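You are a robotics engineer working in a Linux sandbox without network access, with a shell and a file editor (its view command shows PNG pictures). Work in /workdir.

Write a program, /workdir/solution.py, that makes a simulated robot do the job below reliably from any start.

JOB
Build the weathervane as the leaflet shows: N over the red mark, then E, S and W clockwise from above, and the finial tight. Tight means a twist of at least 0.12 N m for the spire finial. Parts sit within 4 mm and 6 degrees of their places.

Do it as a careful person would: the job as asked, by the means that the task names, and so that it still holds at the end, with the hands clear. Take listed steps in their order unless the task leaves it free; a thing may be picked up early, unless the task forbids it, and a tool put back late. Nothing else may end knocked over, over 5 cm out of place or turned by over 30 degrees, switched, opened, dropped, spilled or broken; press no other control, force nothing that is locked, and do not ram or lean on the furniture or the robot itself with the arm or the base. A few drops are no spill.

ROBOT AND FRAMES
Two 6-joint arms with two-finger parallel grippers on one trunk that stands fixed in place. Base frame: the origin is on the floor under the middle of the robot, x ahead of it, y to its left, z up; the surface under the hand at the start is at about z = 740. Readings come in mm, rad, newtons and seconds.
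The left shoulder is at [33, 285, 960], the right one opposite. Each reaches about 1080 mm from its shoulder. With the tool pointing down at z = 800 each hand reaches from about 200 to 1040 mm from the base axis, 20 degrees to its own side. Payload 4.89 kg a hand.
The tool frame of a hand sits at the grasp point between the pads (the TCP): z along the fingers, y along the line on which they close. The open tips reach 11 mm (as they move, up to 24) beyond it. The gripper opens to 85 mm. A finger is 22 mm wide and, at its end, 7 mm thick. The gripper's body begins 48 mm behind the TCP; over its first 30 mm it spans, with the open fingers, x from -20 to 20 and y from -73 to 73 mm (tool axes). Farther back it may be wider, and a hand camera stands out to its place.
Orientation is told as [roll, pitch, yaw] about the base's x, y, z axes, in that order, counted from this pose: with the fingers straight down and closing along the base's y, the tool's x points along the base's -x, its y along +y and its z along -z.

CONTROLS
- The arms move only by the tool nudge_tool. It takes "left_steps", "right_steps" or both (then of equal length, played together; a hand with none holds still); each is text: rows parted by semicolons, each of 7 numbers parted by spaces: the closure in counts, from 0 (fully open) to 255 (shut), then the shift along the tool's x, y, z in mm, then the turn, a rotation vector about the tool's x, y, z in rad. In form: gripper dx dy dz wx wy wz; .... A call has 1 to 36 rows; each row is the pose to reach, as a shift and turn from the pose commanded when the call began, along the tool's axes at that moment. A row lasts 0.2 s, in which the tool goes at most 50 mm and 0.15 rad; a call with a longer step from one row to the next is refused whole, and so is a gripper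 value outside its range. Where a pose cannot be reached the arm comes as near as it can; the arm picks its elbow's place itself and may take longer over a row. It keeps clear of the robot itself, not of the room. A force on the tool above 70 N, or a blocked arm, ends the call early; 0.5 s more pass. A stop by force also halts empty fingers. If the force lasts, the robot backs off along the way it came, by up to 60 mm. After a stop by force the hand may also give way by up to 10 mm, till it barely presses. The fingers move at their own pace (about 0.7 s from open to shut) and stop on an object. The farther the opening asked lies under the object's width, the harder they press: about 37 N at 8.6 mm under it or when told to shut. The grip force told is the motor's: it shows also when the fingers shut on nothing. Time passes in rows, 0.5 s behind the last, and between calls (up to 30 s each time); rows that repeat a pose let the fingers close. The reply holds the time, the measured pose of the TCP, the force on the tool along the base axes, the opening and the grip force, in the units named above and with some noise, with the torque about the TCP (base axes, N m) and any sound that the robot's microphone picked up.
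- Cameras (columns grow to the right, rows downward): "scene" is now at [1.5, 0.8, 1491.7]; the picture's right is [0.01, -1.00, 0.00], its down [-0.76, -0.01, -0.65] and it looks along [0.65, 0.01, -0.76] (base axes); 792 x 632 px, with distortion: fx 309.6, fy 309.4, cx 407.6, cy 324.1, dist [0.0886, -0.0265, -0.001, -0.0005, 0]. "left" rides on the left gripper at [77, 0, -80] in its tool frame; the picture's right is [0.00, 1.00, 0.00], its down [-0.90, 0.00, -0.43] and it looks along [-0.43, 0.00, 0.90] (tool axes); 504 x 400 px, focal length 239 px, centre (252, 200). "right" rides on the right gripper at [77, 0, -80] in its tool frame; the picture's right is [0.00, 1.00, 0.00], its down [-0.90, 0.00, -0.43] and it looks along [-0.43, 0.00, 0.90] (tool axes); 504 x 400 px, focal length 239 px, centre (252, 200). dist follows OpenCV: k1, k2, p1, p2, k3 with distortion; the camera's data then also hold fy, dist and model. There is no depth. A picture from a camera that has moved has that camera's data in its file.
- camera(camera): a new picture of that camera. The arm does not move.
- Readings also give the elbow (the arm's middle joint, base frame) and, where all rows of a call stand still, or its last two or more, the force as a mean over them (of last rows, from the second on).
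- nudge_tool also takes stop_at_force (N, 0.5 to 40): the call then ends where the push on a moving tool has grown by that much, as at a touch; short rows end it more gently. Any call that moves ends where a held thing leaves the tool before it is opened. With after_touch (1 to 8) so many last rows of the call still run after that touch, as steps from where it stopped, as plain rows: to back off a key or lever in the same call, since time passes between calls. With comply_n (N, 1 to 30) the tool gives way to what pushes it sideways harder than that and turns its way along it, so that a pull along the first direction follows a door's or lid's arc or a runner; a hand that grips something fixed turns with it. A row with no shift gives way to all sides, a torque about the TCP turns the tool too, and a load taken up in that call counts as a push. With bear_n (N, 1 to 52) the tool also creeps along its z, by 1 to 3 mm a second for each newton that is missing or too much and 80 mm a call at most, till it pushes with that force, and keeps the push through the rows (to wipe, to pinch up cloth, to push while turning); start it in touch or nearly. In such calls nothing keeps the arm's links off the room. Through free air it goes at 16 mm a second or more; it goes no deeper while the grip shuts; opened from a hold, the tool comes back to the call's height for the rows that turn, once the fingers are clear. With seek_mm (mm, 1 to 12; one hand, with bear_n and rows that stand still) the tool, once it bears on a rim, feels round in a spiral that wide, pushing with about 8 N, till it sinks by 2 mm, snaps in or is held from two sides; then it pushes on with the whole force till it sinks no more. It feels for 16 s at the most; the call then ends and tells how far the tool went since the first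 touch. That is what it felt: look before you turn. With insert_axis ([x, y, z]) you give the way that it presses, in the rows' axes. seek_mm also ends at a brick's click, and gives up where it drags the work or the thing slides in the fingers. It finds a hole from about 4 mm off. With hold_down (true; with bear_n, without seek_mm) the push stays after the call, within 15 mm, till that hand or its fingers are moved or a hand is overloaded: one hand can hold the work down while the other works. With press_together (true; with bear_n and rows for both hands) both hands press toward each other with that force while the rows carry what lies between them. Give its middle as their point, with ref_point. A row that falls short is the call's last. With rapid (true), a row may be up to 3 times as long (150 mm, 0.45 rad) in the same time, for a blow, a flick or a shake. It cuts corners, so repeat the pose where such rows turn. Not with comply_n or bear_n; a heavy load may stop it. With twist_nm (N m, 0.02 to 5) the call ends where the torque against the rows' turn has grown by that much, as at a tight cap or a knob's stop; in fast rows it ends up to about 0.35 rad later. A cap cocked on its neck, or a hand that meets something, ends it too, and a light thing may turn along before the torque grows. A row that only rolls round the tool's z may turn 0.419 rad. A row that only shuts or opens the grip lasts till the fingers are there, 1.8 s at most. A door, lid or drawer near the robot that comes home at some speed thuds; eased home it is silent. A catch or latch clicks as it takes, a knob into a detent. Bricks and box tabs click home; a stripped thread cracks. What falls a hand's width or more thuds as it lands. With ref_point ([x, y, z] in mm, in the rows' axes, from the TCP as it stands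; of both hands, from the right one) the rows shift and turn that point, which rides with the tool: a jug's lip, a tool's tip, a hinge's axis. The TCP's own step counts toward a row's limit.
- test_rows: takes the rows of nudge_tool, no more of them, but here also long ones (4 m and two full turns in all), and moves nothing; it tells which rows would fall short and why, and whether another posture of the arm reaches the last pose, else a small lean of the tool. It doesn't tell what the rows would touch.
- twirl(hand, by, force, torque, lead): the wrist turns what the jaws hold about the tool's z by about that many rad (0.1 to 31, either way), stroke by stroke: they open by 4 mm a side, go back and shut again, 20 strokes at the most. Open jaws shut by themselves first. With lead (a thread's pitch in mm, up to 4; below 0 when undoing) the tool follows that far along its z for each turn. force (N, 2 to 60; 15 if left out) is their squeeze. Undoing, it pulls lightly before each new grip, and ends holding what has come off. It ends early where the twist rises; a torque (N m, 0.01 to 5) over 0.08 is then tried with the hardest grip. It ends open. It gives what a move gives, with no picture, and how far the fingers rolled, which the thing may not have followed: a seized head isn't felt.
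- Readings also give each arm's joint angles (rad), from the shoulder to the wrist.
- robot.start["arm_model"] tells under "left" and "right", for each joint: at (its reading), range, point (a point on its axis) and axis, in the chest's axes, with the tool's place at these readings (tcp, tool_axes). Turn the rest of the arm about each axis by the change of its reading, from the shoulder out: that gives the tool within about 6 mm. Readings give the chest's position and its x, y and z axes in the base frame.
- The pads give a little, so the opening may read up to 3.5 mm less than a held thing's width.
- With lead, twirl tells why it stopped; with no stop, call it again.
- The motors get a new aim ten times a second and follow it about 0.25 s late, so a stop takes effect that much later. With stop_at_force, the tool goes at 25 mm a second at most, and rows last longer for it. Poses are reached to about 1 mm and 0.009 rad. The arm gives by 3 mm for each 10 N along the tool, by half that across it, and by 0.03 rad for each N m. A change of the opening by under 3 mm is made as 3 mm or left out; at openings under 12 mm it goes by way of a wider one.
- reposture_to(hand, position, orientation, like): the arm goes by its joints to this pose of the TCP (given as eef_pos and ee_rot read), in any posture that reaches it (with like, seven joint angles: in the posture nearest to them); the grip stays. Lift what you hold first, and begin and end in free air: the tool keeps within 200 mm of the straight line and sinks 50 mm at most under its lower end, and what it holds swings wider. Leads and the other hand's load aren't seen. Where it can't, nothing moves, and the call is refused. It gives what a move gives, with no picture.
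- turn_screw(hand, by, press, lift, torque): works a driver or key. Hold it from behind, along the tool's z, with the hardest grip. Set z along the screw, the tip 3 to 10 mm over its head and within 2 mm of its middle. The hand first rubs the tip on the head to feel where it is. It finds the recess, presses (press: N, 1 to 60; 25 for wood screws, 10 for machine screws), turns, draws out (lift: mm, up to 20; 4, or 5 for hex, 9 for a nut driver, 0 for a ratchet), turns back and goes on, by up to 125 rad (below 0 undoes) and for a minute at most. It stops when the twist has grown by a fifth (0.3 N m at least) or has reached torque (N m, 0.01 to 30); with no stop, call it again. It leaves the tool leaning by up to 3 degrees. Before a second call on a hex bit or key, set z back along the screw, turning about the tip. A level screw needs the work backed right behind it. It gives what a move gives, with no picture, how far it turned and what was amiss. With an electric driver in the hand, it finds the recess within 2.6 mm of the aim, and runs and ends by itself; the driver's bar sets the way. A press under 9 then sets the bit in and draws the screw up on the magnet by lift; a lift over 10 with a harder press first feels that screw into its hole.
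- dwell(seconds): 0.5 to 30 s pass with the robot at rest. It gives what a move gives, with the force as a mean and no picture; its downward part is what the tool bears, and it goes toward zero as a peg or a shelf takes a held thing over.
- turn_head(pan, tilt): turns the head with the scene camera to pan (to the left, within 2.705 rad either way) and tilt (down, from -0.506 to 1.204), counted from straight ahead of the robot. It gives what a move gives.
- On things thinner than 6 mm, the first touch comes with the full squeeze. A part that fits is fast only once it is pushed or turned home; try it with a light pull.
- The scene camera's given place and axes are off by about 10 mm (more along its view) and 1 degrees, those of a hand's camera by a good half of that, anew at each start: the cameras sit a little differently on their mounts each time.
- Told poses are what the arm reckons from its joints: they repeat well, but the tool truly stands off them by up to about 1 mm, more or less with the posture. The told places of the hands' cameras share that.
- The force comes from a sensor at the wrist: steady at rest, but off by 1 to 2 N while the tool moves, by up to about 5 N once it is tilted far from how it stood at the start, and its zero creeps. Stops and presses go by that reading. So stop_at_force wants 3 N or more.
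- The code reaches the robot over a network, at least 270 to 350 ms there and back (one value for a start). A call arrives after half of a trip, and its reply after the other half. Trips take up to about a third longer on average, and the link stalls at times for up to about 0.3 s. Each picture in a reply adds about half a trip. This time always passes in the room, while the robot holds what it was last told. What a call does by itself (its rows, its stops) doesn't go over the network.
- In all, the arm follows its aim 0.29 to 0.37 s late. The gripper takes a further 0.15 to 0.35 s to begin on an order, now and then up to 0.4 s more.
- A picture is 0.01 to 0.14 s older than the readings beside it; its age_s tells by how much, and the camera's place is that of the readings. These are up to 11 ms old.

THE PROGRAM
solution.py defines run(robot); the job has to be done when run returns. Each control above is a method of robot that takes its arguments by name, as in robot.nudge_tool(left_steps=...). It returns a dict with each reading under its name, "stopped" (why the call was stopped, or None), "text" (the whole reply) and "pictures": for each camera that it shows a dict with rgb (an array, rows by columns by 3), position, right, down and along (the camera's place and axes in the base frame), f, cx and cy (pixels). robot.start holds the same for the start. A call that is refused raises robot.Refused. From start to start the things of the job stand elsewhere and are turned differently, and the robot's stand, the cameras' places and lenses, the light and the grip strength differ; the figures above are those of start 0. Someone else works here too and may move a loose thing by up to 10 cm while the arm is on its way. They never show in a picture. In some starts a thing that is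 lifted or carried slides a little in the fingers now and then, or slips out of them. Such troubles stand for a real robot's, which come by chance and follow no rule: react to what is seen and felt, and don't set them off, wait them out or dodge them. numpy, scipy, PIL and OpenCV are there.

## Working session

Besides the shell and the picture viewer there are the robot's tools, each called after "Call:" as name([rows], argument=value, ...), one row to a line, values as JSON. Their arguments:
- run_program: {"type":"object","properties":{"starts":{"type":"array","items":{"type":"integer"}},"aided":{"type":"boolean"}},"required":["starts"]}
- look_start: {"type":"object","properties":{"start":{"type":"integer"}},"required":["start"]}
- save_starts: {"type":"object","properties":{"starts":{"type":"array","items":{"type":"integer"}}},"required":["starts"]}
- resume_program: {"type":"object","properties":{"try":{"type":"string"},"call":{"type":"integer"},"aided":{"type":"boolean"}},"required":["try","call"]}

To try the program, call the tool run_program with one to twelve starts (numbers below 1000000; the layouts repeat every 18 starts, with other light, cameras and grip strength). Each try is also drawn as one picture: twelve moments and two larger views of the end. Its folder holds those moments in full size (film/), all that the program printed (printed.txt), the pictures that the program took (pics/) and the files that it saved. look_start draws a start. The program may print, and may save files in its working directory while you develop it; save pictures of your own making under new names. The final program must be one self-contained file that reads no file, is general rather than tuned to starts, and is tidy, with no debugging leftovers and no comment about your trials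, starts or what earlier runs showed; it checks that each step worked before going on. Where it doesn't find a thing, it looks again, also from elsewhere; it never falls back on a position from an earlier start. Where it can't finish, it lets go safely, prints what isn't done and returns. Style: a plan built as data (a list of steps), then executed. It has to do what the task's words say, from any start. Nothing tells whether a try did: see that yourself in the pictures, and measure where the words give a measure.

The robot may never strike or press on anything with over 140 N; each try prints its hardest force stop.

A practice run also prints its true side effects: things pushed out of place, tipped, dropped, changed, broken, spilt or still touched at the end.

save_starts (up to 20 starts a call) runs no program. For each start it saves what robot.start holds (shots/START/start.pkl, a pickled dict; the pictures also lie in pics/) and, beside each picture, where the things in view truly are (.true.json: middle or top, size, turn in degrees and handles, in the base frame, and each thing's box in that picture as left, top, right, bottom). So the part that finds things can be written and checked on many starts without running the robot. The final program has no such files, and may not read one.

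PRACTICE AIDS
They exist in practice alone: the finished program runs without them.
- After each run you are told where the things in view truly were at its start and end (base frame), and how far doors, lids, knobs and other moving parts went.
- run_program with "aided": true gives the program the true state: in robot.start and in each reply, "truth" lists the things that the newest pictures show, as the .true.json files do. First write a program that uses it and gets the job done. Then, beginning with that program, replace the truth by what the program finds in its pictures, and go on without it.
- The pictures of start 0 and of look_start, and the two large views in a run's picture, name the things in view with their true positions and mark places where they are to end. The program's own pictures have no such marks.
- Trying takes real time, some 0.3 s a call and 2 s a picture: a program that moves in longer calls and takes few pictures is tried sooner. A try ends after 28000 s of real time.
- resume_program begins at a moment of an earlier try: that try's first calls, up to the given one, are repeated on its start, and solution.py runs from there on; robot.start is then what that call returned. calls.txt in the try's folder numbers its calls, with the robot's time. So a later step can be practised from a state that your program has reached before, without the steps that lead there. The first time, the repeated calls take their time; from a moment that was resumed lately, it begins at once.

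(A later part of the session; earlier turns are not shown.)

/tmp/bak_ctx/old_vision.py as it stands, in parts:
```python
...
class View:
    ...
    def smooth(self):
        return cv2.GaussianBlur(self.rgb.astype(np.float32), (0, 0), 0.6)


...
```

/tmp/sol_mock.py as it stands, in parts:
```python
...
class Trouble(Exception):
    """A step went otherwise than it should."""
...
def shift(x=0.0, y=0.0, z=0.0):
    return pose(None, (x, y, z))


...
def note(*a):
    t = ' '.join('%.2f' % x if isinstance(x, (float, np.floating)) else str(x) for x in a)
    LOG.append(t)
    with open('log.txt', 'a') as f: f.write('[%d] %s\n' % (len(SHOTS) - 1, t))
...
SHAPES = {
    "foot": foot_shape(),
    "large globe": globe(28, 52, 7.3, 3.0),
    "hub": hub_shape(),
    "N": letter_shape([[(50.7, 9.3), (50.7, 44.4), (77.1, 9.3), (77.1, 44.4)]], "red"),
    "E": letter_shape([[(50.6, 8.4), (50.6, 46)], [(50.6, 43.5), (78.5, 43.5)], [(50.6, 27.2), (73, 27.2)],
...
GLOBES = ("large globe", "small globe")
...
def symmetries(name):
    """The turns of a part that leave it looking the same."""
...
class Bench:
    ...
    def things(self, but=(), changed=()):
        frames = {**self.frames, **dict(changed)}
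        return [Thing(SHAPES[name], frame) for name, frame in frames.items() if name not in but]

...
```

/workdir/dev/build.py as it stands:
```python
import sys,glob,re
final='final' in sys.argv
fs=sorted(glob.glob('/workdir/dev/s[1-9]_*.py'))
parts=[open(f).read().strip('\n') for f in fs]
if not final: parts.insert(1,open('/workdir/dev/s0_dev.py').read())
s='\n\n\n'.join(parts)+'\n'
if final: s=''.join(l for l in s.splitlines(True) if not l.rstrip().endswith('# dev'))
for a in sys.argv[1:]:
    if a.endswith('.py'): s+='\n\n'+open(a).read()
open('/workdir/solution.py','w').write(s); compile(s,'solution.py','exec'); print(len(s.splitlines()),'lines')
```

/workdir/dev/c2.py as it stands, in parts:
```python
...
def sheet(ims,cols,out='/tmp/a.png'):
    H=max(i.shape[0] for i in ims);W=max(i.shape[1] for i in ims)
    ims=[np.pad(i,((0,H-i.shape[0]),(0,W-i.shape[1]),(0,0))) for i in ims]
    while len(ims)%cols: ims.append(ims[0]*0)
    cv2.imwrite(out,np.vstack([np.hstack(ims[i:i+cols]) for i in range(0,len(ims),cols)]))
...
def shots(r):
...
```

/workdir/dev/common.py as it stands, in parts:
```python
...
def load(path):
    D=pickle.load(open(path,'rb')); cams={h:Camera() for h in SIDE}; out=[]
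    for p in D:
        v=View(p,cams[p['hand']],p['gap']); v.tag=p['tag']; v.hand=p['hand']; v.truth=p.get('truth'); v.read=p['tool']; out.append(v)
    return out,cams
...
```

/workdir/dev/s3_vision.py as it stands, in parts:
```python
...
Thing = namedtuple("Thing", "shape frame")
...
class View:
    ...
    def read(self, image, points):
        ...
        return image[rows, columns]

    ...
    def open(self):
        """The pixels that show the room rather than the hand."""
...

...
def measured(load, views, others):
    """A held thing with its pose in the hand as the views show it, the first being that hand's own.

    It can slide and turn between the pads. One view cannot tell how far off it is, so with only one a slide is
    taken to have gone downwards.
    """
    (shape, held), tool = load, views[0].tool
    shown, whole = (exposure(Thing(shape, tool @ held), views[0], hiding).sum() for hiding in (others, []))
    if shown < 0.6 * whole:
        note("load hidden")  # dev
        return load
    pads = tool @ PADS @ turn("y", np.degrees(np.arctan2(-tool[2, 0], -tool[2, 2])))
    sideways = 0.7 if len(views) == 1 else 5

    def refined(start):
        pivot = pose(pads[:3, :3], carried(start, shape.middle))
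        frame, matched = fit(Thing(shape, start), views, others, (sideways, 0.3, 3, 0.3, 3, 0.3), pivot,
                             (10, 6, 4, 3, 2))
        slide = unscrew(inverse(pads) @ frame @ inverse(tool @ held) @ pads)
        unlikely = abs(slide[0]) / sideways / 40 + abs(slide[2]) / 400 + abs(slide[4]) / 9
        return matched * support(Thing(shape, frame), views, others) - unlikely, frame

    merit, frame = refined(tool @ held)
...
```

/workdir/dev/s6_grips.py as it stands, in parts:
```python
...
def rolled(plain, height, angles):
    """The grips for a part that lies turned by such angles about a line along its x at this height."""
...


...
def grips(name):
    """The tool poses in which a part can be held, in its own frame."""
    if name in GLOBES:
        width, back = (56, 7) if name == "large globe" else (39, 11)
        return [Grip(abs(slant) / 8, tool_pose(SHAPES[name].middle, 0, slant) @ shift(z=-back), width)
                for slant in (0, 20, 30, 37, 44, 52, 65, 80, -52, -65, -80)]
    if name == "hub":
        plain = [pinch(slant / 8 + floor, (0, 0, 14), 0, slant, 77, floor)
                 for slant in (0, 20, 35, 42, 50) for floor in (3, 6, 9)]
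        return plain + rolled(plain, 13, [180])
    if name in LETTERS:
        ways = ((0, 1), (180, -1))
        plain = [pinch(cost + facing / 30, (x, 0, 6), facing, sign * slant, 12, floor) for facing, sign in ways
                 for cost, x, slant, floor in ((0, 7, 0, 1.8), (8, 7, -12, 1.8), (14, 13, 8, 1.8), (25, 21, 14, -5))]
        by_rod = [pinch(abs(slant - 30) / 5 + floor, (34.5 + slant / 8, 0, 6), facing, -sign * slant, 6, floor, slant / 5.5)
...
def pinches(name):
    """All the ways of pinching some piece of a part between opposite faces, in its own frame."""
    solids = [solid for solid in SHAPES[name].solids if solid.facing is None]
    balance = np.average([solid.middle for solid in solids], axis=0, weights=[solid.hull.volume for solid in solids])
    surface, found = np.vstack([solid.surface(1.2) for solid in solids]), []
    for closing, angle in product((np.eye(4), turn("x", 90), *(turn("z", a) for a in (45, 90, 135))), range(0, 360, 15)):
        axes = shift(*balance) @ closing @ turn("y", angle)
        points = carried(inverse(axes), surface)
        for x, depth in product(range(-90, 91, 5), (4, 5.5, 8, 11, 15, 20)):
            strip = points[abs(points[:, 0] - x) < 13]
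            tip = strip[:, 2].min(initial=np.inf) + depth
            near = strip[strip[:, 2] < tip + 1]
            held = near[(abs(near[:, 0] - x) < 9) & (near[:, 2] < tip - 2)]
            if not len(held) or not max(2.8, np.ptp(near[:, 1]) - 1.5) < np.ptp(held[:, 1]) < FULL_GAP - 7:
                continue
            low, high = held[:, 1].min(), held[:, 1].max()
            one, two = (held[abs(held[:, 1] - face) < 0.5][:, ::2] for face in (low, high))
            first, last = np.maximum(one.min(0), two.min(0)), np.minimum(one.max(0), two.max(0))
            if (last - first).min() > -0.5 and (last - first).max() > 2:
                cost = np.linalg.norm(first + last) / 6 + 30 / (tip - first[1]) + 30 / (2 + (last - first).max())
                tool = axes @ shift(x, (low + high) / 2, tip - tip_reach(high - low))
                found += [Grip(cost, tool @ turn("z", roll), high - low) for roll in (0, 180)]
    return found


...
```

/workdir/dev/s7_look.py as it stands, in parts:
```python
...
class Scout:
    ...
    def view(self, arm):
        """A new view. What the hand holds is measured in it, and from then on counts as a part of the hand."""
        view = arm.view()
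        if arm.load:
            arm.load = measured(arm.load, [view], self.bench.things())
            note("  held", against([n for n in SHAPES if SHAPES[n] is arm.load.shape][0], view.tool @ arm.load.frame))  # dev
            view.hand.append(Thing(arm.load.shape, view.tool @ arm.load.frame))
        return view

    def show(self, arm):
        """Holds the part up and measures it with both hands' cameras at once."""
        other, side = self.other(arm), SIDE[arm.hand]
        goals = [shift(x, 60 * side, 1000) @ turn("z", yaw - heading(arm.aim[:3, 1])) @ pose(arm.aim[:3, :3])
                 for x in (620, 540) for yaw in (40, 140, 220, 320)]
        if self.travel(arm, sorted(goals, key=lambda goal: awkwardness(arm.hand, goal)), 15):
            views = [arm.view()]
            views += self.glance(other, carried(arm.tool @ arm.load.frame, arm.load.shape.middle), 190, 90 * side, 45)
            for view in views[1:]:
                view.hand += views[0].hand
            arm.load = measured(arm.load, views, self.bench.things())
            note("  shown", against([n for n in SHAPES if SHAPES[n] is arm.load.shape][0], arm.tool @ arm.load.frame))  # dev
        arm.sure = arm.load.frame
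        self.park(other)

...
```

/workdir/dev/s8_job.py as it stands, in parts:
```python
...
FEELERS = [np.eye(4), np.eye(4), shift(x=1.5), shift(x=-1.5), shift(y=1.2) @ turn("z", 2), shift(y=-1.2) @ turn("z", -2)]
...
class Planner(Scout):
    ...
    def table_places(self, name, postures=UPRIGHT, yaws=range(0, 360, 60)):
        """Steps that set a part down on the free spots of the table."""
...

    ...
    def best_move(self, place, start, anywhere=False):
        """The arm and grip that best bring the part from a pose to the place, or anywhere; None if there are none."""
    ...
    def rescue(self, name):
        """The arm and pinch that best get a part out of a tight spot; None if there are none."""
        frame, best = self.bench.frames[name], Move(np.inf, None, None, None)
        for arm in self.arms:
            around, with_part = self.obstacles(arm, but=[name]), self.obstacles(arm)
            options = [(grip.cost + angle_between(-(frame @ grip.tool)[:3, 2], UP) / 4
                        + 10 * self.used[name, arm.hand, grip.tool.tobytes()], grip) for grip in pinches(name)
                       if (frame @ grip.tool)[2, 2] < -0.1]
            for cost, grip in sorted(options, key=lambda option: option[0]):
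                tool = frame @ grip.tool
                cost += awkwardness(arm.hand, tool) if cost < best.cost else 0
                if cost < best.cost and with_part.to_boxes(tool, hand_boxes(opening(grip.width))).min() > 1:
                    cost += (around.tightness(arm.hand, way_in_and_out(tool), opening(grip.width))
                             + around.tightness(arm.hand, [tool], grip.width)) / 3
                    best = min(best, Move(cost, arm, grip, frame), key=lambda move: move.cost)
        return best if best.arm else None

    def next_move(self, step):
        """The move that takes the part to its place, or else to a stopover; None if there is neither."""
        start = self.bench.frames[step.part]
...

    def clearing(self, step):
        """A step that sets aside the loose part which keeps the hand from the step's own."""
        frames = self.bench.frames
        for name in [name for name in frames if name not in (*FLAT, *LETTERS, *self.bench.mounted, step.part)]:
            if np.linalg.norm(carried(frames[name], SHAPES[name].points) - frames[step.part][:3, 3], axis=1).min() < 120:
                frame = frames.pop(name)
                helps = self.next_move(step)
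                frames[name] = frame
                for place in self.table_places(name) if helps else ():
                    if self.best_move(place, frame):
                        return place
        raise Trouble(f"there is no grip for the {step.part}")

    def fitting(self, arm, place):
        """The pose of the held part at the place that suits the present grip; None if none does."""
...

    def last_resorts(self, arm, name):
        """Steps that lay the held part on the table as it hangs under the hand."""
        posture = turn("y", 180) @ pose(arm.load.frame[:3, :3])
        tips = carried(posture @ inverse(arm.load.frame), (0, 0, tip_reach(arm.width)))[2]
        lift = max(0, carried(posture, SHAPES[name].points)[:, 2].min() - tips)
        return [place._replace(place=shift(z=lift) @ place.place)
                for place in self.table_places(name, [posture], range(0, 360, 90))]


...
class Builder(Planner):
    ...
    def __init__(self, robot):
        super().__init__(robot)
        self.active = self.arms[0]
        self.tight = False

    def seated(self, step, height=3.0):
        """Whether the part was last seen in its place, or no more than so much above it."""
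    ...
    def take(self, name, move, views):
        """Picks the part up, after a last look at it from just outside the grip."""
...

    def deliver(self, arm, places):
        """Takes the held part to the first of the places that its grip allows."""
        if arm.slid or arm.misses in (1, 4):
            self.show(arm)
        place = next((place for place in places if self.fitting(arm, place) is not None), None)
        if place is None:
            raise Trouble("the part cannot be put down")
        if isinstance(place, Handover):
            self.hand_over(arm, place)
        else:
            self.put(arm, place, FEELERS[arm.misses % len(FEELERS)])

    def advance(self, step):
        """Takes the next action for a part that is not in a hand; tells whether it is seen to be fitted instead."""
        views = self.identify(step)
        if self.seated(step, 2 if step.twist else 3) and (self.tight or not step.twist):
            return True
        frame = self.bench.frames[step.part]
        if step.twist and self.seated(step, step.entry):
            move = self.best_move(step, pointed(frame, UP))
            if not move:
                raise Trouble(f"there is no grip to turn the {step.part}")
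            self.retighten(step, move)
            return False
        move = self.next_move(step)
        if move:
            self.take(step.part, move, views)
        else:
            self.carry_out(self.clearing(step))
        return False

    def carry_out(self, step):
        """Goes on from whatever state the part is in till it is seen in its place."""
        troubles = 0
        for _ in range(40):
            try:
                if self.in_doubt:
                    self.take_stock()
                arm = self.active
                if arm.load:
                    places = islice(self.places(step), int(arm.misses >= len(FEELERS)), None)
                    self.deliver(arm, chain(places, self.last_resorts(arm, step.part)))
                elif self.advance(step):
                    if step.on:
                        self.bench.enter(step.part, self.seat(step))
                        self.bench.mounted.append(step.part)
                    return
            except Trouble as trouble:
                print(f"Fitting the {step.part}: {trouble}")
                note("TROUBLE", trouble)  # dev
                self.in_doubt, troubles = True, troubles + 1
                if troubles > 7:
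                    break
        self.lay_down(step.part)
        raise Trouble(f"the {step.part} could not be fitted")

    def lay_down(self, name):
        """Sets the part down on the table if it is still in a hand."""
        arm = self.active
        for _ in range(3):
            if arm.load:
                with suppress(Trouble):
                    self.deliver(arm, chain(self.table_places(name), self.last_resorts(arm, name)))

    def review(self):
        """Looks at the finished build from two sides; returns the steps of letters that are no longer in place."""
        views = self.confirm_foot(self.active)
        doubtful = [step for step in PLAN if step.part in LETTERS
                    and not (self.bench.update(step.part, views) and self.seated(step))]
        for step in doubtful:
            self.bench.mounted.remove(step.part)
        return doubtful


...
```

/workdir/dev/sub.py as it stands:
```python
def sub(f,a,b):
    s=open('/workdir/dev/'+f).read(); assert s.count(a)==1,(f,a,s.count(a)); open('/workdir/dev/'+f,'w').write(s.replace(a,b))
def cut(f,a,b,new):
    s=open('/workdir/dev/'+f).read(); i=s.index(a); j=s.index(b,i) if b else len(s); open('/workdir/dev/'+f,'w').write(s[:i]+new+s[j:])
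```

```bash
cd /workdir/dev; cat mock.py; cat c2.py; ls /tmp/drops* ../runs | tail -20
```

```text
"""Kinematic stand-in for the robot: python mock.py LAYOUT"""
import sys,os,json,time
L=int(sys.argv[1]); os.makedirs(f'/tmp/m{L}',exist_ok=True); os.chdir(f'/tmp/m{L}')
for f in ('log.txt','shots.pkl'):
    if os.path.exists(f): os.remove(f)
exec(open(os.environ.get('SOL','/workdir/solution.py')).read())
import glob
TT={}
for f in glob.glob(f'/workdir/shots/{L}/pics/*.true.json'):
    j=json.load(open(f)); TT.update({t['name']:t for t in (j if isinstance(j,list) else j['things'])})
TT.setdefault('weathervane leaflet',dict(centre=[1096,-311,873],yaw=-104,tilt=0))
if 'letter board' not in TT:
    ls=[TT[NAMES[n]] for n in LETTERS]; c=np.mean([t['centre'] for t in ls],0); TT['letter board']=dict(centre=c-turn('z',ls[0]['yaw'])[:3,0]*3.7,yaw=ls[0]['yaw'],tilt=0)
def truepose(n,t):
    if n in FLAT: return shift(*t['centre'][:2],740)@turn('z',t['yaw'])
    P=SHAPES[n].points; c=(P.min(0)+P.max(0))/2
    f=shift(*t['centre'])@turn('z',t['yaw'])
    if n=='hub' and t['tilt']>3:
        b=truepose('globe board',TT['globe board']); loc=carried(inverse(b),t['centre']); d=np.array([np.sign(loc[0]),0,0]) if abs(loc[0])/102>abs(loc[1])/125 else np.array([0,np.sign(loc[1]),0]); a=np.radians(t['tilt'])
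        f=pointed(f,UP*np.cos(a)+b[:3,:3]@d*np.sin(a))
    elif n!='arrow': f=f@turn('y',t['tilt'])
    return f@shift(*-c)
def rgb(u,v,l): return np.array([130,125,105])*np.exp([l+u,l,l-v])
COLS=dict(wood=rgb(.13,.17,-.2),copper=rgb(.38,.26,-.55),brass=rgb(.13,.5,-.4),green=rgb(-.52,.05,-.4),red=rgb(1.1,0,-.9),dark=rgb(0,-.08,-1.1),white=rgb(0,-.06,.3),steel=rgb(-.06,-.1,-.45),paper=rgb(0,-.08,.3),hole=rgb(0,0,-2))
class Refused(Exception): pass
class Mock:
    Refused=Refused
    def __init__(s):
        s.start=pickle.load(open(f'/workdir/shots/{L}/start.pkl','rb')); s.r=dict(s.start); s.calls=0; s.pics=0; s.rows=0
        s.T={h:pose(Rotation.from_euler('xyz',s.r[h+'_ee_rot']).as_matrix(),s.r[h+'_eef_pos'])@turn('y',180) for h in SIDE}; s.gap={h:85. for h in SIDE}; s.held={}
        s.P={n:truepose(n,TT[k]) for n,k in NAMES.items() if k in TT}; s.hook=None
        if len(s.P)<14: print('missing',set(NAMES)-set(s.P))
        c=np.array([t['centre'] for t in TT.values()]); s.left=max(540,c[:,1].max()+130); s.back=max(1040,TT['weathervane leaflet']['centre'][0]+130)
    def reply(s,stopped=None):
        s.calls+=1
        for h in SIDE: s.r.update({h+'_eef_pos':s.T[h][:3,3].copy(),h+'_ee_rot':Rotation.from_matrix((s.T[h]@turn('y',180))[:3,:3]).as_euler('xyz'),h+'_finger_gap':s.gap[h],h+'_wrist_force':[0,0,0],h+'_ft_torque':[0,0,0],h+'_grip_force':37*(h in s.held)})
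        return dict(s.r,stopped=stopped,text=str(stopped))
    def dwell(s,**k): return s.reply()
    def twirl(s,hand,**k):
        n=s.held.pop(hand,(None,))[0]; s.gap[hand]=31; s.P['finial'][2,3]=950.4; return s.reply('the twist at the wrist rose to the torque asked for')
    def nudge_tool(s,left_steps=None,right_steps=None,**k):
        h='left' if left_steps else 'right'; T0=s.T[h]; rows=[np.array(r.split(),float) for r in (left_steps or right_steps).split(';')]; s.rows+=len(rows)
        for r in rows:
            T=T0@screw(r[1:]); d,a=difference(T,s.T[h]); assert d<=50.01 and a<=8.6,(d,a)
            if not arm_skeleton(h,T): note('MOCK reach',h,T[:3,3])
            g=85*(1-r[0]/255); g0=s.gap[h]
            if h in s.held and g>s.gap[h]: del s.held[h]
            if h not in s.held:
                s.gap[h]=g
                if g<1:
                    for n,f in s.P.items():
                        if n in FLAT: continue
                        q=carried(inverse(T)@f,SHAPES[n].surface); q=q[(abs(q[:,0])<12)&(abs(q[:,1])<g0/2+1)&(q[:,2]>-15)&(q[:,2]<26)]
                        if len(q): s.held[h]=(n,inverse(T)@f); s.gap[h]=np.ptp(q[:,1])
            s.T[h]=T
            if h in s.held:
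                n,f=s.held[h]; s.P[n]=T@f
                st=[p for p in PLAN if p.part==n][0]; seat=s.P['foot']@shift(z=102*(st.on=='hub'))@st.place@shift(z=7*(n=='finial')); d=min(((s.P[n]-q)[:3]@np.r_[SHAPES[n].middle,1] for q in ([s.P['foot']@shift(z=102)@p.place for p in PLAN[2:6]] if n in LETTERS else [seat])),key=lambda d:np.hypot(*d[:2]))
                if np.hypot(*d[:2])>5: d=np.array([0,0,carried(s.P[n],SHAPES[n].points)[:,2].min()-739.5])
                if d[2]<0: s.T[h]=shift(z=-d[2])@T; s.P[n]=s.T[h]@f; return s.reply('touch')
            if s.hook: s.hook(s,h)
        return s.reply()
    def camera(s,camera):
        s.pics+=1; F=s.T[camera]@MOUNT; p=dict(rgb=np.zeros((400,504,3)),position=F[:3,3],right=F[:3,0],down=F[:3,1],along=F[:3,2],f=238.7,cx=252,cy=200)
        c=Camera(); c.correction=screw(np.array([2,-3,5,.005,-.004,.003])); v=View(p,c,s.T[camera][:3,3],s.gap[camera]); px=np.stack(np.meshgrid(np.arange(504),np.arange(400)),2); rays=v.rays(px.reshape(-1,2)).reshape(400,504,3); eye=v.frame[:3,3]
        g=eye+rays*((740-eye[2])/np.minimum(rays[...,2:],-1e-3)); on=(g[...,0]<s.back)&(g[...,0]>s.back-850)&(g[...,1]<s.left)&(g[...,1]>s.left-1300)
        im=np.where(on[...,None],rgb(0,0,0),rgb(-.03,-.1,-.3)); Z=np.full((400,504),np.inf)
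        hand=Shape([Solid(c,'dark') for c in box_corners(hand_boxes(s.gap[camera])[[6,7,8,11,12,13]])])
        for sh,f in [(SHAPES[n],f) for n,f in s.P.items()]+[(hand,s.T[camera])]:
            e=carried(inverse(f),eye)
            for so in sh.solids:
                l=carried(inverse(v.frame)@f,so.points)
                if l[:,2].max()<10: continue
                m=np.zeros((400,504),np.uint8); cv2.fillConvexPoly(m,cv2.convexHull(v.project(l).round().astype(np.int32)),1); m=cv2.dilate(m,np.ones((3,3)))>0
                if not m.any(): continue
                rr=rays[m]@f[:3,:3]; d=so.entry(e,rr); ok=d<Z[m]
                if not ok.any(): continue
                q=e+rr[ok]*d[ok,None]; col=np.tile(COLS[so.paint],(len(q),1))
                if so.paint=='paper': col[(q[:,0]%40<3)|(q[:,2]%40<3)]*=0.5
                i,j=np.nonzero(m); Z[i[ok],j[ok]]=d[ok]; im[i[ok],j[ok]]=col
        p['rgb']=cv2.GaussianBlur(im,(0,0),.7).clip(0,255).astype(np.uint8); cv2.imwrite('%03d.png'%(s.pics-1),p['rgb'][::-1,::-1,::-1])
        tr=[]
        for n,f in s.P.items():
            P=SHAPES[n].points; tr.append(dict(name=NAMES[n],centre=carried(f,(P.min(0)+P.max(0))/2),yaw=heading(f[:3,0]),tilt=angle_between(f[:3,2],UP)))
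        return dict(pictures={camera:p},truth=tr)
m=Mock(); t=time.time()
if len(sys.argv)>2: exec(open(sys.argv[2]).read())
run(m); print(L,'calls',m.calls,'rows',m.rows,'pics',m.pics,'%.0fs'%(time.time()-t),'off',[round(float(np.linalg.norm((m.P[p.part]-m.P[p.on]@p.place if p.on=='foot' else m.P[p.part]-m.P['foot']@shift(z=102)@p.place)[:3]@np.r_[SHAPES[p.part].middle,1])),1) for p in PLAN])
import pickle,sys,os,time
D_='/workdir/dev/'
exec(''.join(open(D_+f).read() for f in ('s1_geometry.py','s2_shapes.py','s3_vision.py','s4_arm.py')+(('s5_world.py',) if os.path.exists(D_+'s5_world.py') else ())))
np.set_printoptions(precision=2,suppress=True,linewidth=170)
NAMES={'foot':'weathervane foot','large globe':'large globe','hub':'compass hub','small globe':'small globe','ring':'nylon bearing ring','arrow':'wind arrow','N':'north arm','E':'east arm','S':'south arm','W':'west arm','finial':'spire finial','globe board':'globe board','letter board':'letter board','leaflet':'weathervane leaflet'}
CAL=pickle.load(open('/workdir/dev/cal.pkl','rb'))
def loadall(r,cal=True):
    D=pickle.load(open(r+'/data.pkl','rb')); cams={h:Camera() for h in SIDE}; V=[]
    for p in D:
        v=View(p,cams[p['hand']],p['tool'][:3,3],p['gap']); v.tag=p['tag']; v.side=p['hand']; v.truth=p.get('truth'); v.rgb=p['rgb']; V.append(v)
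    for h in cams:
        if cal: cams[h].correction=CAL[r][0][h]
        cams[h].balance([v for v in V if v.side==h and v.tag=='survey'])
    return V,CAL[r][1],cams
def overlay(v,scene,sc=4,crop=None,pad=12,size=None,draw=True,others=()):
    Os=[v.outline(Thing(*t),[x for x in scene if x is not t]+list(others)) for t in scene]; Os=[o for o in Os if o]
    P=np.vstack([o.pixels for o in Os]) if Os else np.array([[252,200.]])
    if crop is None:
        c=(P.min(0)+P.max(0))/2; r=(P.max(0)-P.min(0)).max()/2+pad; crop=np.r_[c-r,c+r]
    if size: sc=size/(crop[2]-crop[0])
    W,H=int(round((crop[2]-crop[0])*sc)),int(round((crop[3]-crop[1])*sc))
    M=np.array([[-sc,0,crop[2]*sc],[0,-sc,crop[3]*sc]],float)
    im=cv2.warpAffine(v.smooth[:,:,::-1].astype(np.uint8),M,(W,H),flags=cv2.INTER_CUBIC)
    if draw:
      for q in P@M[:,:2].T+M[:,2]: cv2.circle(im,(int(round(q[0])),int(round(q[1]))),0 if sc<3 else 1,(255,255,0),-1)
    return im
def sheet(ims,cols,out='/tmp/a.png'):
    H=max(i.shape[0] for i in ims);W=max(i.shape[1] for i in ims)
    ims=[np.pad(i,((0,H-i.shape[0]),(0,W-i.shape[1]),(0,0))) for i in ims]
    while len(ims)%cols: ims.append(ims[0]*0)
    cv2.imwrite(out,np.vstack([np.hstack(ims[i:i+cols]) for i in range(0,len(ims),cols)]))
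COL=np.array([(60,100,150),(0,80,255),(0,255,255),(0,255,0),(255,0,255),(255,0,0),(255,255,255),(255,200,100),(0,110,0)])
def painted(v): return (np.einsum('phw,pc->hwc',v.paints,COL).clip(0,255)*(0.4+0.6*v.open[...,None])).astype(np.uint8)[::-1,::-1]
import glob,json
def shots(r):
    r=glob.glob(f'/workdir/runs/{r}*')[0]; S=[];f=open(r+'/shots.pkl','rb')
    try:
        while 1: S.append(pickle.load(f))
    except EOFError: pass
    ps=[p for p in sorted(glob.glob(r+'/pics/*.png'),key=lambda p:int(os.path.basename(p).split('_')[0])) if not os.path.basename(p).startswith('000_') and 'scene' not in p]
    ps=ps[len(ps)-len(S):]
    last={p['hand']:p for p in S}; cams={h:Camera() for h in SIDE}
    for h in last: cams[h].correction=last[h]['correction']; cams[h].tone=last[h]['tone']
    class L:
        def __len__(s): return len(S)
        def __getitem__(s,i):
            if isinstance(i,slice): return [s[k] for k in range(*i.indices(len(S)))]
            p=dict(S[i],rgb=cv2.imread(ps[i])[:,:,::-1]); v=View(p,cams[p['hand']],p['tool'][:3,3],p['gap']); v.p=p; v.frames=p['frames']; v.name=os.path.basename(ps[i]); return v
    return L()
def full(v,extra=(),sc=1,crop=(0,0,504,400)): return overlay(v,[(SHAPES[n],f) for n,f in v.frames.items()]+list(extra),sc,crop)
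014_start5
015_start3
015_start5
016_start5
017_start1
017_start5
018_start1
019_start1
020_start24
020_start7
021_start24
022_start24
023_start36
023_start38
023_start49
024_start39
024_start40
024_start44
024_start45
024_start54
```

```bash
cd /workdir/dev; mkdir -p bak5; cp s*.py bak5/; python - <<'E'
exec(open('sub.py').read())
# rescue wiring
sub('s8_job.py','''                    if self.best_move(place, frame):
                        return place
        raise Trouble(f"there is no grip for the {step.part}")
''','''                    if self.best_move(place, frame):
                        return place
        return None
''')
sub('s8_job.py','''        """A step that sets aside the loose part which keeps the hand from the step's own."""''','''        """A step that sets aside the loose part which keeps the hand from the step's own; None if there is none."""''')
sub('s8_job.py','''        return [place._replace(place=shift(z=lift) @ place.place)
                for place in self.table_places(name, [posture], range(0, 360, 90))]
''','''        for place in self.table_places(name, [posture], range(0, 360, 90)):
            yield place._replace(place=shift(z=lift) @ place.place)
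''')
cut('s8_job.py','    def deliver(self, arm, places):','        if place is None:','''    def deliver(self, arm, step):
        """Takes the held part to the first place that its grip allows: its own, a stopover or any free spot."""
        if arm.slid or arm.misses in (1, 4):
            self.show(arm)
        places = islice(self.places(step), int(arm.misses >= len(FEELERS)), None)
        if self.to_table:
            places = (place for place in places if isinstance(place, Step) and not place.on)
        places = chain(places, self.last_resorts(arm, step.part))
        place = next((place for place in places if self.fitting(arm, place) is not None), None)
''')
cut('s8_job.py','        move = self.next_move(step)\n        if move:','    def carry_out','''        move = self.next_move(step)
        clearing = None if move else self.clearing(step)
        if clearing:
            self.carry_out(clearing)
        else:
            self.to_table = not move
            self.take(step.part, move or self.rescue(step.part), views)
        return False

''')
cut('s8_job.py','                arm = self.active\n                if arm.load:\n                    places','                elif self.advance','''                if self.active.load:
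                    self.deliver(self.active, step)
''')
sub('s8_job.py','self.lay_down(step.part)','self.lay_down(step)')
cut('s8_job.py','    def lay_down','    def review','''    def lay_down(self, step):
        """Sets the step's part down on the table if it is still in a hand."""
        self.to_table = True
        for _ in range(3):
            if self.active.load:
                with suppress(Trouble):
                    self.deliver(self.active, step)

''')
sub('s8_job.py','''        self.tight = False

    def seated''','''        self.to_table = False
        self.tight = False

    def seated''')
sub('s8_job.py','''tight spot; None if there are none."""''','''tight spot."""''')
sub('s8_job.py','''key=lambda move: move.cost)
        return best if best.arm else None
''','''key=lambda move: move.cost)
        if not best.arm:
            raise Trouble(f"there is no grip for the {name}")
        return best
''')
sub('s6_grips.py','''    solids = [solid for solid in SHAPES[name].solids if solid.facing is None]
    balance''','''    if name in GLOBES:
        return [grip._replace(tool=other @ grip.tool) for other in symmetries(name)
                for grip in rolled(grips(name), SHAPES[name].middle[2], (0, 30, -30, 60, -60))]
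    solids = [solid for solid in SHAPES[name].solids if solid.facing is None]
    balance''')
# measured
sub('s3_vision.py','''        note("load hidden")  # dev
        return load
''','''        note("load hidden")  # dev
        return None
''')
sub('s3_vision.py','''    sideways = 0.7 if len(views) == 1 else 5
''','''    sideways = 0.7 if len(views) == 1 else 5
    swing = 1 if any(shape is SHAPES[name] for name in GLOBES) else 3
''')
sub('s3_vision.py','(sideways, 0.3, 3, 0.3, 3, 0.3)','(sideways, 0.3, 3, 0.3, swing, 0.3)')
sub('s3_vision.py','''as the views show it, the first being that hand's own.
''','''as the views show it, the first being that hand's own; None if hidden.
''')
sub('s7_look.py','arm.load = measured(arm.load, [view], self.bench.things())','arm.load = measured(Thing(arm.load.shape, arm.sure), [view], self.bench.things()) or arm.load')
sub('s7_look.py','arm.load = measured(arm.load, views, self.bench.things())','arm.load = measured(arm.load, views, self.bench.things()) or arm.load')
E
python build.py; grep -n "glare\|blown" -r ../runs/*/log.txt | head; cat ../runs/024_start45/log.txt | cut -c1-170 | head -150
```

```text
2060 lines
[5] find ['foot'] [0.5] ['foot d[-0.8 -4.7  0.1] tilt 0/0 yaw 0.1']
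[5] find ['leaflet'] [0.5] ['leaflet d[ 2.3 -8.1 -0.4] tilt 0/0 yaw 0.3']
[5] table [ 312. -664. 1178.  648.]
[11] calibrate right 6 0.88 [ 6.3 -0.5  0.7 -0.1 -0.2 -0.1] foot d[-0.1 -0.3  0. ] tilt 0/0 yaw 0.1
[17] calibrate left 6 0.86 [-0.2 -2.9  1.1 -0.1 -0.  -0.7] foot d[-0.4  0.1 -0.5] tilt 0/0 yaw 0.2
[17] find ['leaflet'] [0.5] ['leaflet d[ 2.3  0.  -0.5] tilt 0/0 yaw 0.5']
[17] find ['globe board'] [0.7] ['globe board d[-0.6 -0.1 -7.2] tilt 0/0 yaw -0.1']
[17] find ['letter board'] [0.7] ['letter board d[-0.1  0.2 -0.2] tilt 0/0 yaw -0.4']
[17] find ['arrow'] [0.6] ['arrow d[-0.2 -0.9 -1.4] tilt 2/2 yaw 0.1']
[17] find ['N', 'E', 'S', 'W'] [0.6 0.7 0.6 0.6] ['E d[ 0.4 -0.8  0.7] tilt 2/2 yaw 0.3', 'N d[ 0.3 -0.5 -0.1] tilt 2/2 yaw -0.5', 'W d[ 0.7 -0.7 -0.3] tilt 2/2 yaw -0.9'
[17] find ['hub'] [0.8] ['hub d[-0.   0.2  0.8] tilt 1/0 yaw -0.1']
[17] find ['large globe'] [0.9] ['large globe d[-0.3  0.1 -0.6] tilt 1/0 yaw 0.0']
[17] find ['small globe'] [0.7] ['small globe d[-0.1  0.5 -0.5] tilt 4/0 yaw 0.0']
[17] find ['finial'] [0.7] ['finial d[ 0.7 -0.5 -0.4] tilt 1/0 yaw 0.0']
[17] find ['ring'] [0.8] ['ring d[-0.3  0.1  0.3] tilt 6/0 yaw 0.0']
[19] update 2 0.78 [1. 2.] large globe d[-0.1 -0.  -0.8] tilt 1/0 yaw 0.0
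[19] bore 0.81 0.85
[19] update 2 0.79 [1.2 2.2] large globe d[-0.1 -0.  -0.9] tilt 1/0 yaw 0.0
[19] move large globe left 11.81 4 slant 44
[20] before 0.86 [2.5 3.3]
[20] final [0.2 0.3] large globe d[-0.1  0.2  0. ] tilt 0/0 yaw 0.0
[20] gap 53.80 [ 0.4 -0.1  0.   0.1  0.1  0.1] [1.5 1.  0.4]
[21] load 1 0.65 [-0.2 -0.   0.2  0.  -1.5 -0. ]
[21]   held large globe d[ 0.6  0.2 -0.6] tilt 1/0 yaw 0.0
[21] put direct [0. 0.]
[22] load 1 0.70 [-0.3 -0.1 -0.   0.  -3.9 -0. ]
[22]   held large globe d[ 0.4 -0.5 -0.7] tilt 4/1 yaw 0.0
[22] update 1 0.54 [0.4 0. ] foot d[-0.8 -0.1 -0.5] tilt 0/0 yaw 0.2
[24] load 2 0.75 [ 0.3  0.  -0.2  0.  -3.   0. ]
[24]   shown large globe d[-0.6  0.   0.3] tilt 7/1 yaw 0.0
[24] put direct [0. 0.]
[25] load 1 0.71 [-0.1  0.   0.1  0.  -0.   0. ]
[25]   held large globe d[-0.3 -0.7  0.3] tilt 0/8 yaw 0.0
[25] update 1 0.60 [0.4 0. ] foot d[-0.9  0.3 -0.2] tilt 0/0 yaw 0.2
[25] left stop row 14: the force  [-12.6   0.1 -15.2] [ 1.9 -3.3  1.4]
[25] lower True [ 1.5 -3.   1. ] [ 1.3 -0.8 74.5]
[25] lower False [ 3.5 -2.5  7.7] [ 0.5 -0.3 -0.1]
[27] update 2 0.59 [1.1 1.7] large globe d[-0.7 -0.2 -0.2] tilt 1/0 yaw 0.0
[29] update 2 0.78 [0.7 1. ] hub d[-0.3  0.4  0.4] tilt 1/0 yaw 0.2
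[29] move hub left 22.03 11 slant 42
[30] before 0.68 [1.1 0.5]
[30] final [0. 0.] hub d[-0.3  0.4  0. ] tilt 0/0 yaw 0.1
[30] gap 77.10 [ 0.3 -0.2 -0.  -0.   0.   0. ] [1.3 1.6 0.2]
[31] load 1 0.69 [ 0.2 -0.1 -0.1  0.1  0.1  0. ]
[31]   held hub d[-0.   0.6 -0.1] tilt 0/0 yaw 0.2
[31] put direct [0. 0.]
[32] load 1 0.19 [-0.3 -0.1  1.9  0.   4.3 -0. ]
[32]   held hub d[ 0.1 -0.3  0.2] tilt 4/4 yaw 0.4
[32] update 1 0.43 [0.2 0.1] foot d[-0.9  0.1 -0.3] tilt 0/0 yaw 0.2
[32] lower False [-0.6 -0.4  4.2] [ 0.3 -0.1 -0. ]
[34] update 2 0.73 [0.5 0.5] hub d[-0.7  0.   0.4] tilt 1/0 yaw 0.2
[36] update 2 0.82 [1.1 1. ] N d[ 0.2 -0.1  1.2] tilt 1/2 yaw -0.8
[36] letter [65 28 25 36]
[36] move N right 31.69 1 slant 12
[37] before 0.75 [0.6 0.3]
[37] final [0.1 0.1] N d[ 0.2 -0.1  1.2] tilt 1/2 yaw -0.9
[37] gap 12.20 [ 0.2  0.  -0.4 -0.1 -0.2 -0.2] [ 0.   0.5 -0.3]
[38] load 1 0.75 [ 0.  -0.1  0.9 -0.  -0.6 -0. ]
[38]   held N d[ 0.  -0.   0.3] tilt 1/2 yaw 0.1
[38] put direct [0. 0.]
[38] right LOST 0.00 [ 530.2 -239.8 1029. ] stopped in row 10 (right hand): the held thing left the tool; the commanded pose is now the measured one
[38] TROUBLE the part left the fingers
[44] check 0.75 foot d[-0.4 -0.2 -0.5] tilt 0/0 yaw 0.1
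[44] check 0.56 leaflet d[ 1.9 -4.1 -0.4] tilt 0/0 yaw 0.6
[44] check 0.88 globe board d[-0.7 -0.1 -7.2] tilt 0/0 yaw -0.0
[44] check 0.75 letter board d[-0.4 -0.2 -0.4] tilt 0/0 yaw -0.5
[44] check 0.57 arrow d[ 0.1 -0.5 -2.1] tilt 2/2 yaw 0.2
[44] check 0.61 E d[ 0.5 -0.9  0.4] tilt 2/2 yaw 0.4
[44] check 0.66 W d[ 1.  -1.  -1.1] tilt 2/2 yaw -1.0
[44] check 0.59 S d[ 0.2 -1.  -0.6] tilt 2/2 yaw 0.1
[44] check 0.73 small globe d[ 0.2  0.6 -0.8] tilt 3/0 yaw 0.0
[44] check 0.81 finial d[ 0.6 -0.8  0.7] tilt 1/0 yaw 0.0
[44] check 0.76 ring d[-0.3  0.2  0. ] tilt 5/0 yaw 0.0
[44] find ['N'] [0.8] ['N d[-0.3 -0.2  0.7] tilt 92/90 yaw 1.2']
[46] update 2 0.88 [0.8 2.9] N d[ 0.1 -0.1  0.9] tilt 90/90 yaw 0.8
[46] letter [49 25 22 39]
[46] TROUBLE there is no grip for the N
[52] check 0.78 foot d[-0.4 -0.1 -0.5] tilt 0/0 yaw 0.2
[52] check 0.60 leaflet d[ 1.3  0.7 -0.3] tilt 0/0 yaw 0.7
[52] check 0.87 globe board d[-1.1 -0.2 -7.4] tilt 0/0 yaw 0.0
[52] check 0.77 letter board d[-0.4  0.  -0.4] tilt 0/0 yaw -0.5
[52] check 0.60 arrow d[-0.6 -0.7 -1.3] tilt 2/2 yaw 0.2
[52] check 0.59 E d[ 0.6 -0.8  0.3] tilt 2/2 yaw -0.1
[52] check 0.68 W d[ 0.8 -0.9 -0.6] tilt 2/2 yaw -0.9
[52] check 0.60 S d[ 0.2 -0.7  0.1] tilt 2/2 yaw 0.2
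[52] check 0.70 small globe d[-0.5  0.6 -0.9] tilt 4/0 yaw 0.0
[52] check 0.81 finial d[ 0.7 -0.5  0.7] tilt 1/0 yaw 0.0
[52] check 0.80 ring d[-0.5  0.2 -0.3] tilt 5/0 yaw 0.0
[52] check 0.81 N d[-0.3 -0.2  0.6] tilt 92/90 yaw 1.3
[54] update 2 0.87 [0.1 0.1] N d[ 0.2 -0.1  1. ] tilt 90/90 yaw 0.8
[54] letter [50 23 20 41]
[54] TROUBLE there is no grip for the N
[60] check 0.77 foot d[-0.4 -0.1 -0.4] tilt 0/0 yaw 0.2
[60] check 0.62 leaflet d[ 1.8  0.2 -0.3] tilt 0/0 yaw 0.5
[60] check 0.87 globe board d[-0.8 -0.1 -7.3] tilt 0/0 yaw -0.0
[60] check 0.78 letter board d[-0.5  0.1 -0.4] tilt 0/0 yaw -0.5
[60] check 0.56 arrow d[ 0.2 -0.2 -2.1] tilt 2/2 yaw 0.3
[60] check 0.58 E d[ 0.3 -0.6  0.8] tilt 2/2 yaw 0.1
[60] check 0.71 W d[ 0.5 -0.8 -0.1] tilt 2/2 yaw -0.8
[60] check 0.59 S d[-0.1 -0.2  0.5] tilt 2/2 yaw -0.1
[60] check 0.74 small globe d[ 0.3  0.8 -1.4] tilt 5/0 yaw 0.0
[60] check 0.80 finial d[ 0.3 -0.4  0.7] tilt 1/0 yaw 0.0
[60] check 0.77 ring d[-0.3  0.2 -0.3] tilt 5/0 yaw 0.0
[60] check 0.80 N d[-0.3 -0.2  1.1] tilt 91/90 yaw 1.1
[62] update 2 0.86 [0.2 0.3] N d[ 0.1 -0.2  1.1] tilt 89/90 yaw 0.7
[62] letter [49 24 21 39]
[62] TROUBLE there is no grip for the N
[68] check 0.74 foot d[-0.4  0.  -0.4] tilt 0/0 yaw 0.3
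[68] check 0.60 leaflet d[ 1.3  0.6 -0.3] tilt 0/0 yaw 0.6
[68] check 0.88 globe board d[-0.9 -0.1 -7.4] tilt 0/0 yaw -0.1
[68] check 0.75 letter board d[-0.6  0.2 -0.3] tilt 0/0 yaw -0.5
[68] check 0.57 arrow d[ 0.1 -0.3 -2. ] tilt 2/2 yaw 0.1
[68] check 0.58 E d[ 0.7 -0.8  0.5] tilt 2/2 yaw -0.4
[68] check 0.65 W d[ 0.4 -0.8 -0. ] tilt 2/2 yaw -0.6
[68] check 0.61 S d[-0.  -0.4  0.7] tilt 2/2 yaw 0.4
[68] check 0.73 small globe d[-0.1  0.6 -1.3] tilt 2/0 yaw 0.0
[68] check 0.81 finial d[ 0.4 -0.1  1.2] tilt 1/0 yaw 0.0
[68] check 0.78 ring d[-0.5  0.2 -0.1] tilt 4/0 yaw 0.0
[68] check 0.77 N d[-0.3 -0.5  0.9] tilt 93/90 yaw 1.0
[70] update 2 0.87 [0.3 0.3] N d[ 0.2 -0.3  0.9] tilt 89/90 yaw 0.9
[70] letter [51 23 20 40]
[70] TROUBLE there is no grip for the N
[76] check 0.78 foot d[-0.7 -0.  -0.3] tilt 0/0 yaw 0.2
[76] check 0.60 leaflet d[ 0.9  1.  -0.3] tilt 0/0 yaw 0.7
[76] check 0.88 globe board d[-0.9 -0.1 -7.3] tilt 0/0 yaw -0.0
[76] check 0.76 letter board d[-0.6  0.1 -0.4] tilt 0/0 yaw -0.4
[76] check 0.56 arrow d[-0.4 -0.7 -1.5] tilt 2/2 yaw 0.2
[76] check 0.58 E d[ 0.2 -0.9  1. ] tilt 2/2 yaw 0.0
[76] check 0.67 W d[ 0.5 -0.8 -0.3] tilt 2/2 yaw -1.0
[76] check 0.58 S d[-0.  -0.4  0.6] tilt 2/2 yaw 0.1
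[76] check 0.73 small globe d[-0.3  0.6 -0.8] tilt 3/0 yaw 0.0
[76] check 0.80 finial d[ 0.5 -0.6  0.7] tilt 1/0 yaw 0.0
[76] check 0.79 ring d[-0.7  0.2  0.1] tilt 6/0 yaw 0.0
[76] check 0.83 N d[-0.6 -0.3  0.5] tilt 92/90 yaw 1.1
[78] update 2 0.88 [0.4 0.7] N d[ 0.  -0.2  1.2] tilt 90/90 yaw 0.8
[78] letter [50 25 21 41]
[78] TROUBLE there is no grip for the N
[84] check 0.76 foot d[-0.6 -0.1 -0.5] tilt 0/0 yaw 0.2
[84] check 0.60 leaflet d[ 1.3  0.1 -0.3] tilt 0/0 yaw 0.6
[84] check 0.88 globe board d[-0.8 -0.2 -7.4] tilt 0/0 yaw -0.0
[84] check 0.77 letter board d[-0.5 -0.  -0.4] tilt 0/0 yaw -0.5
[84] check 0.58 arrow d[ 0.  -0.5 -1.8] tilt 2/2 yaw 0.1
[84] check 0.60 E d[ 0.2 -0.8  0.2] tilt 2/2 yaw 0.1
[84] check 0.68 W d[ 0.4 -1.  -0.1] tilt 2/2 yaw -1.1
[84] check 0.57 S d[ 0.1 -0.7 -0.2] tilt 2/2 yaw -0.2
[84] check 0.74 small globe d[ 0.   0.7 -1.1] tilt 3/0 yaw 0.0
[84] check 0.79 finial d[ 0.5 -0.6  0.5] tilt 1/0 yaw 0.0
[84] check 0.75 ring d[-0.4  0.4 -0.8] tilt 5/0 yaw 0.0
[84] check 0.82 N d[-0.6 -0.3  0.9] tilt 92/90 yaw 1.3
[86] update 2 0.87 [0.3 0.3] N d[ 0.  -0.3  0.9] tilt 90/90 yaw 0.7
```

```bash
cd /workdir/dev; cat > /tmp/g.py <<'E'
exec(open('/workdir/dev/c2.py').read())
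S=shots('024_start45'); v=S[32]
def pv(v):
    C=np.array([(60,100,150),(0,80,255),(0,255,255),(0,255,0),(255,0,255),(255,0,0),(255,255,255),(255,200,100),(0,110,0),(80,0,80)])
    return (np.einsum('phw,pc->hwc',v.paints,C).clip(0,255)*(0.4+0.6*v.open[...,None])).astype(np.uint8)[::-1,::-1]
ims=[]
for i in (31,32):
    v=S[i]; ims+=[np.ascontiguousarray(v.smooth[::-1,::-1,::-1].astype(np.uint8)),pv(v)]
sheet(ims,2)
E
python /tmp/g.py
```

```text
(no output)
```

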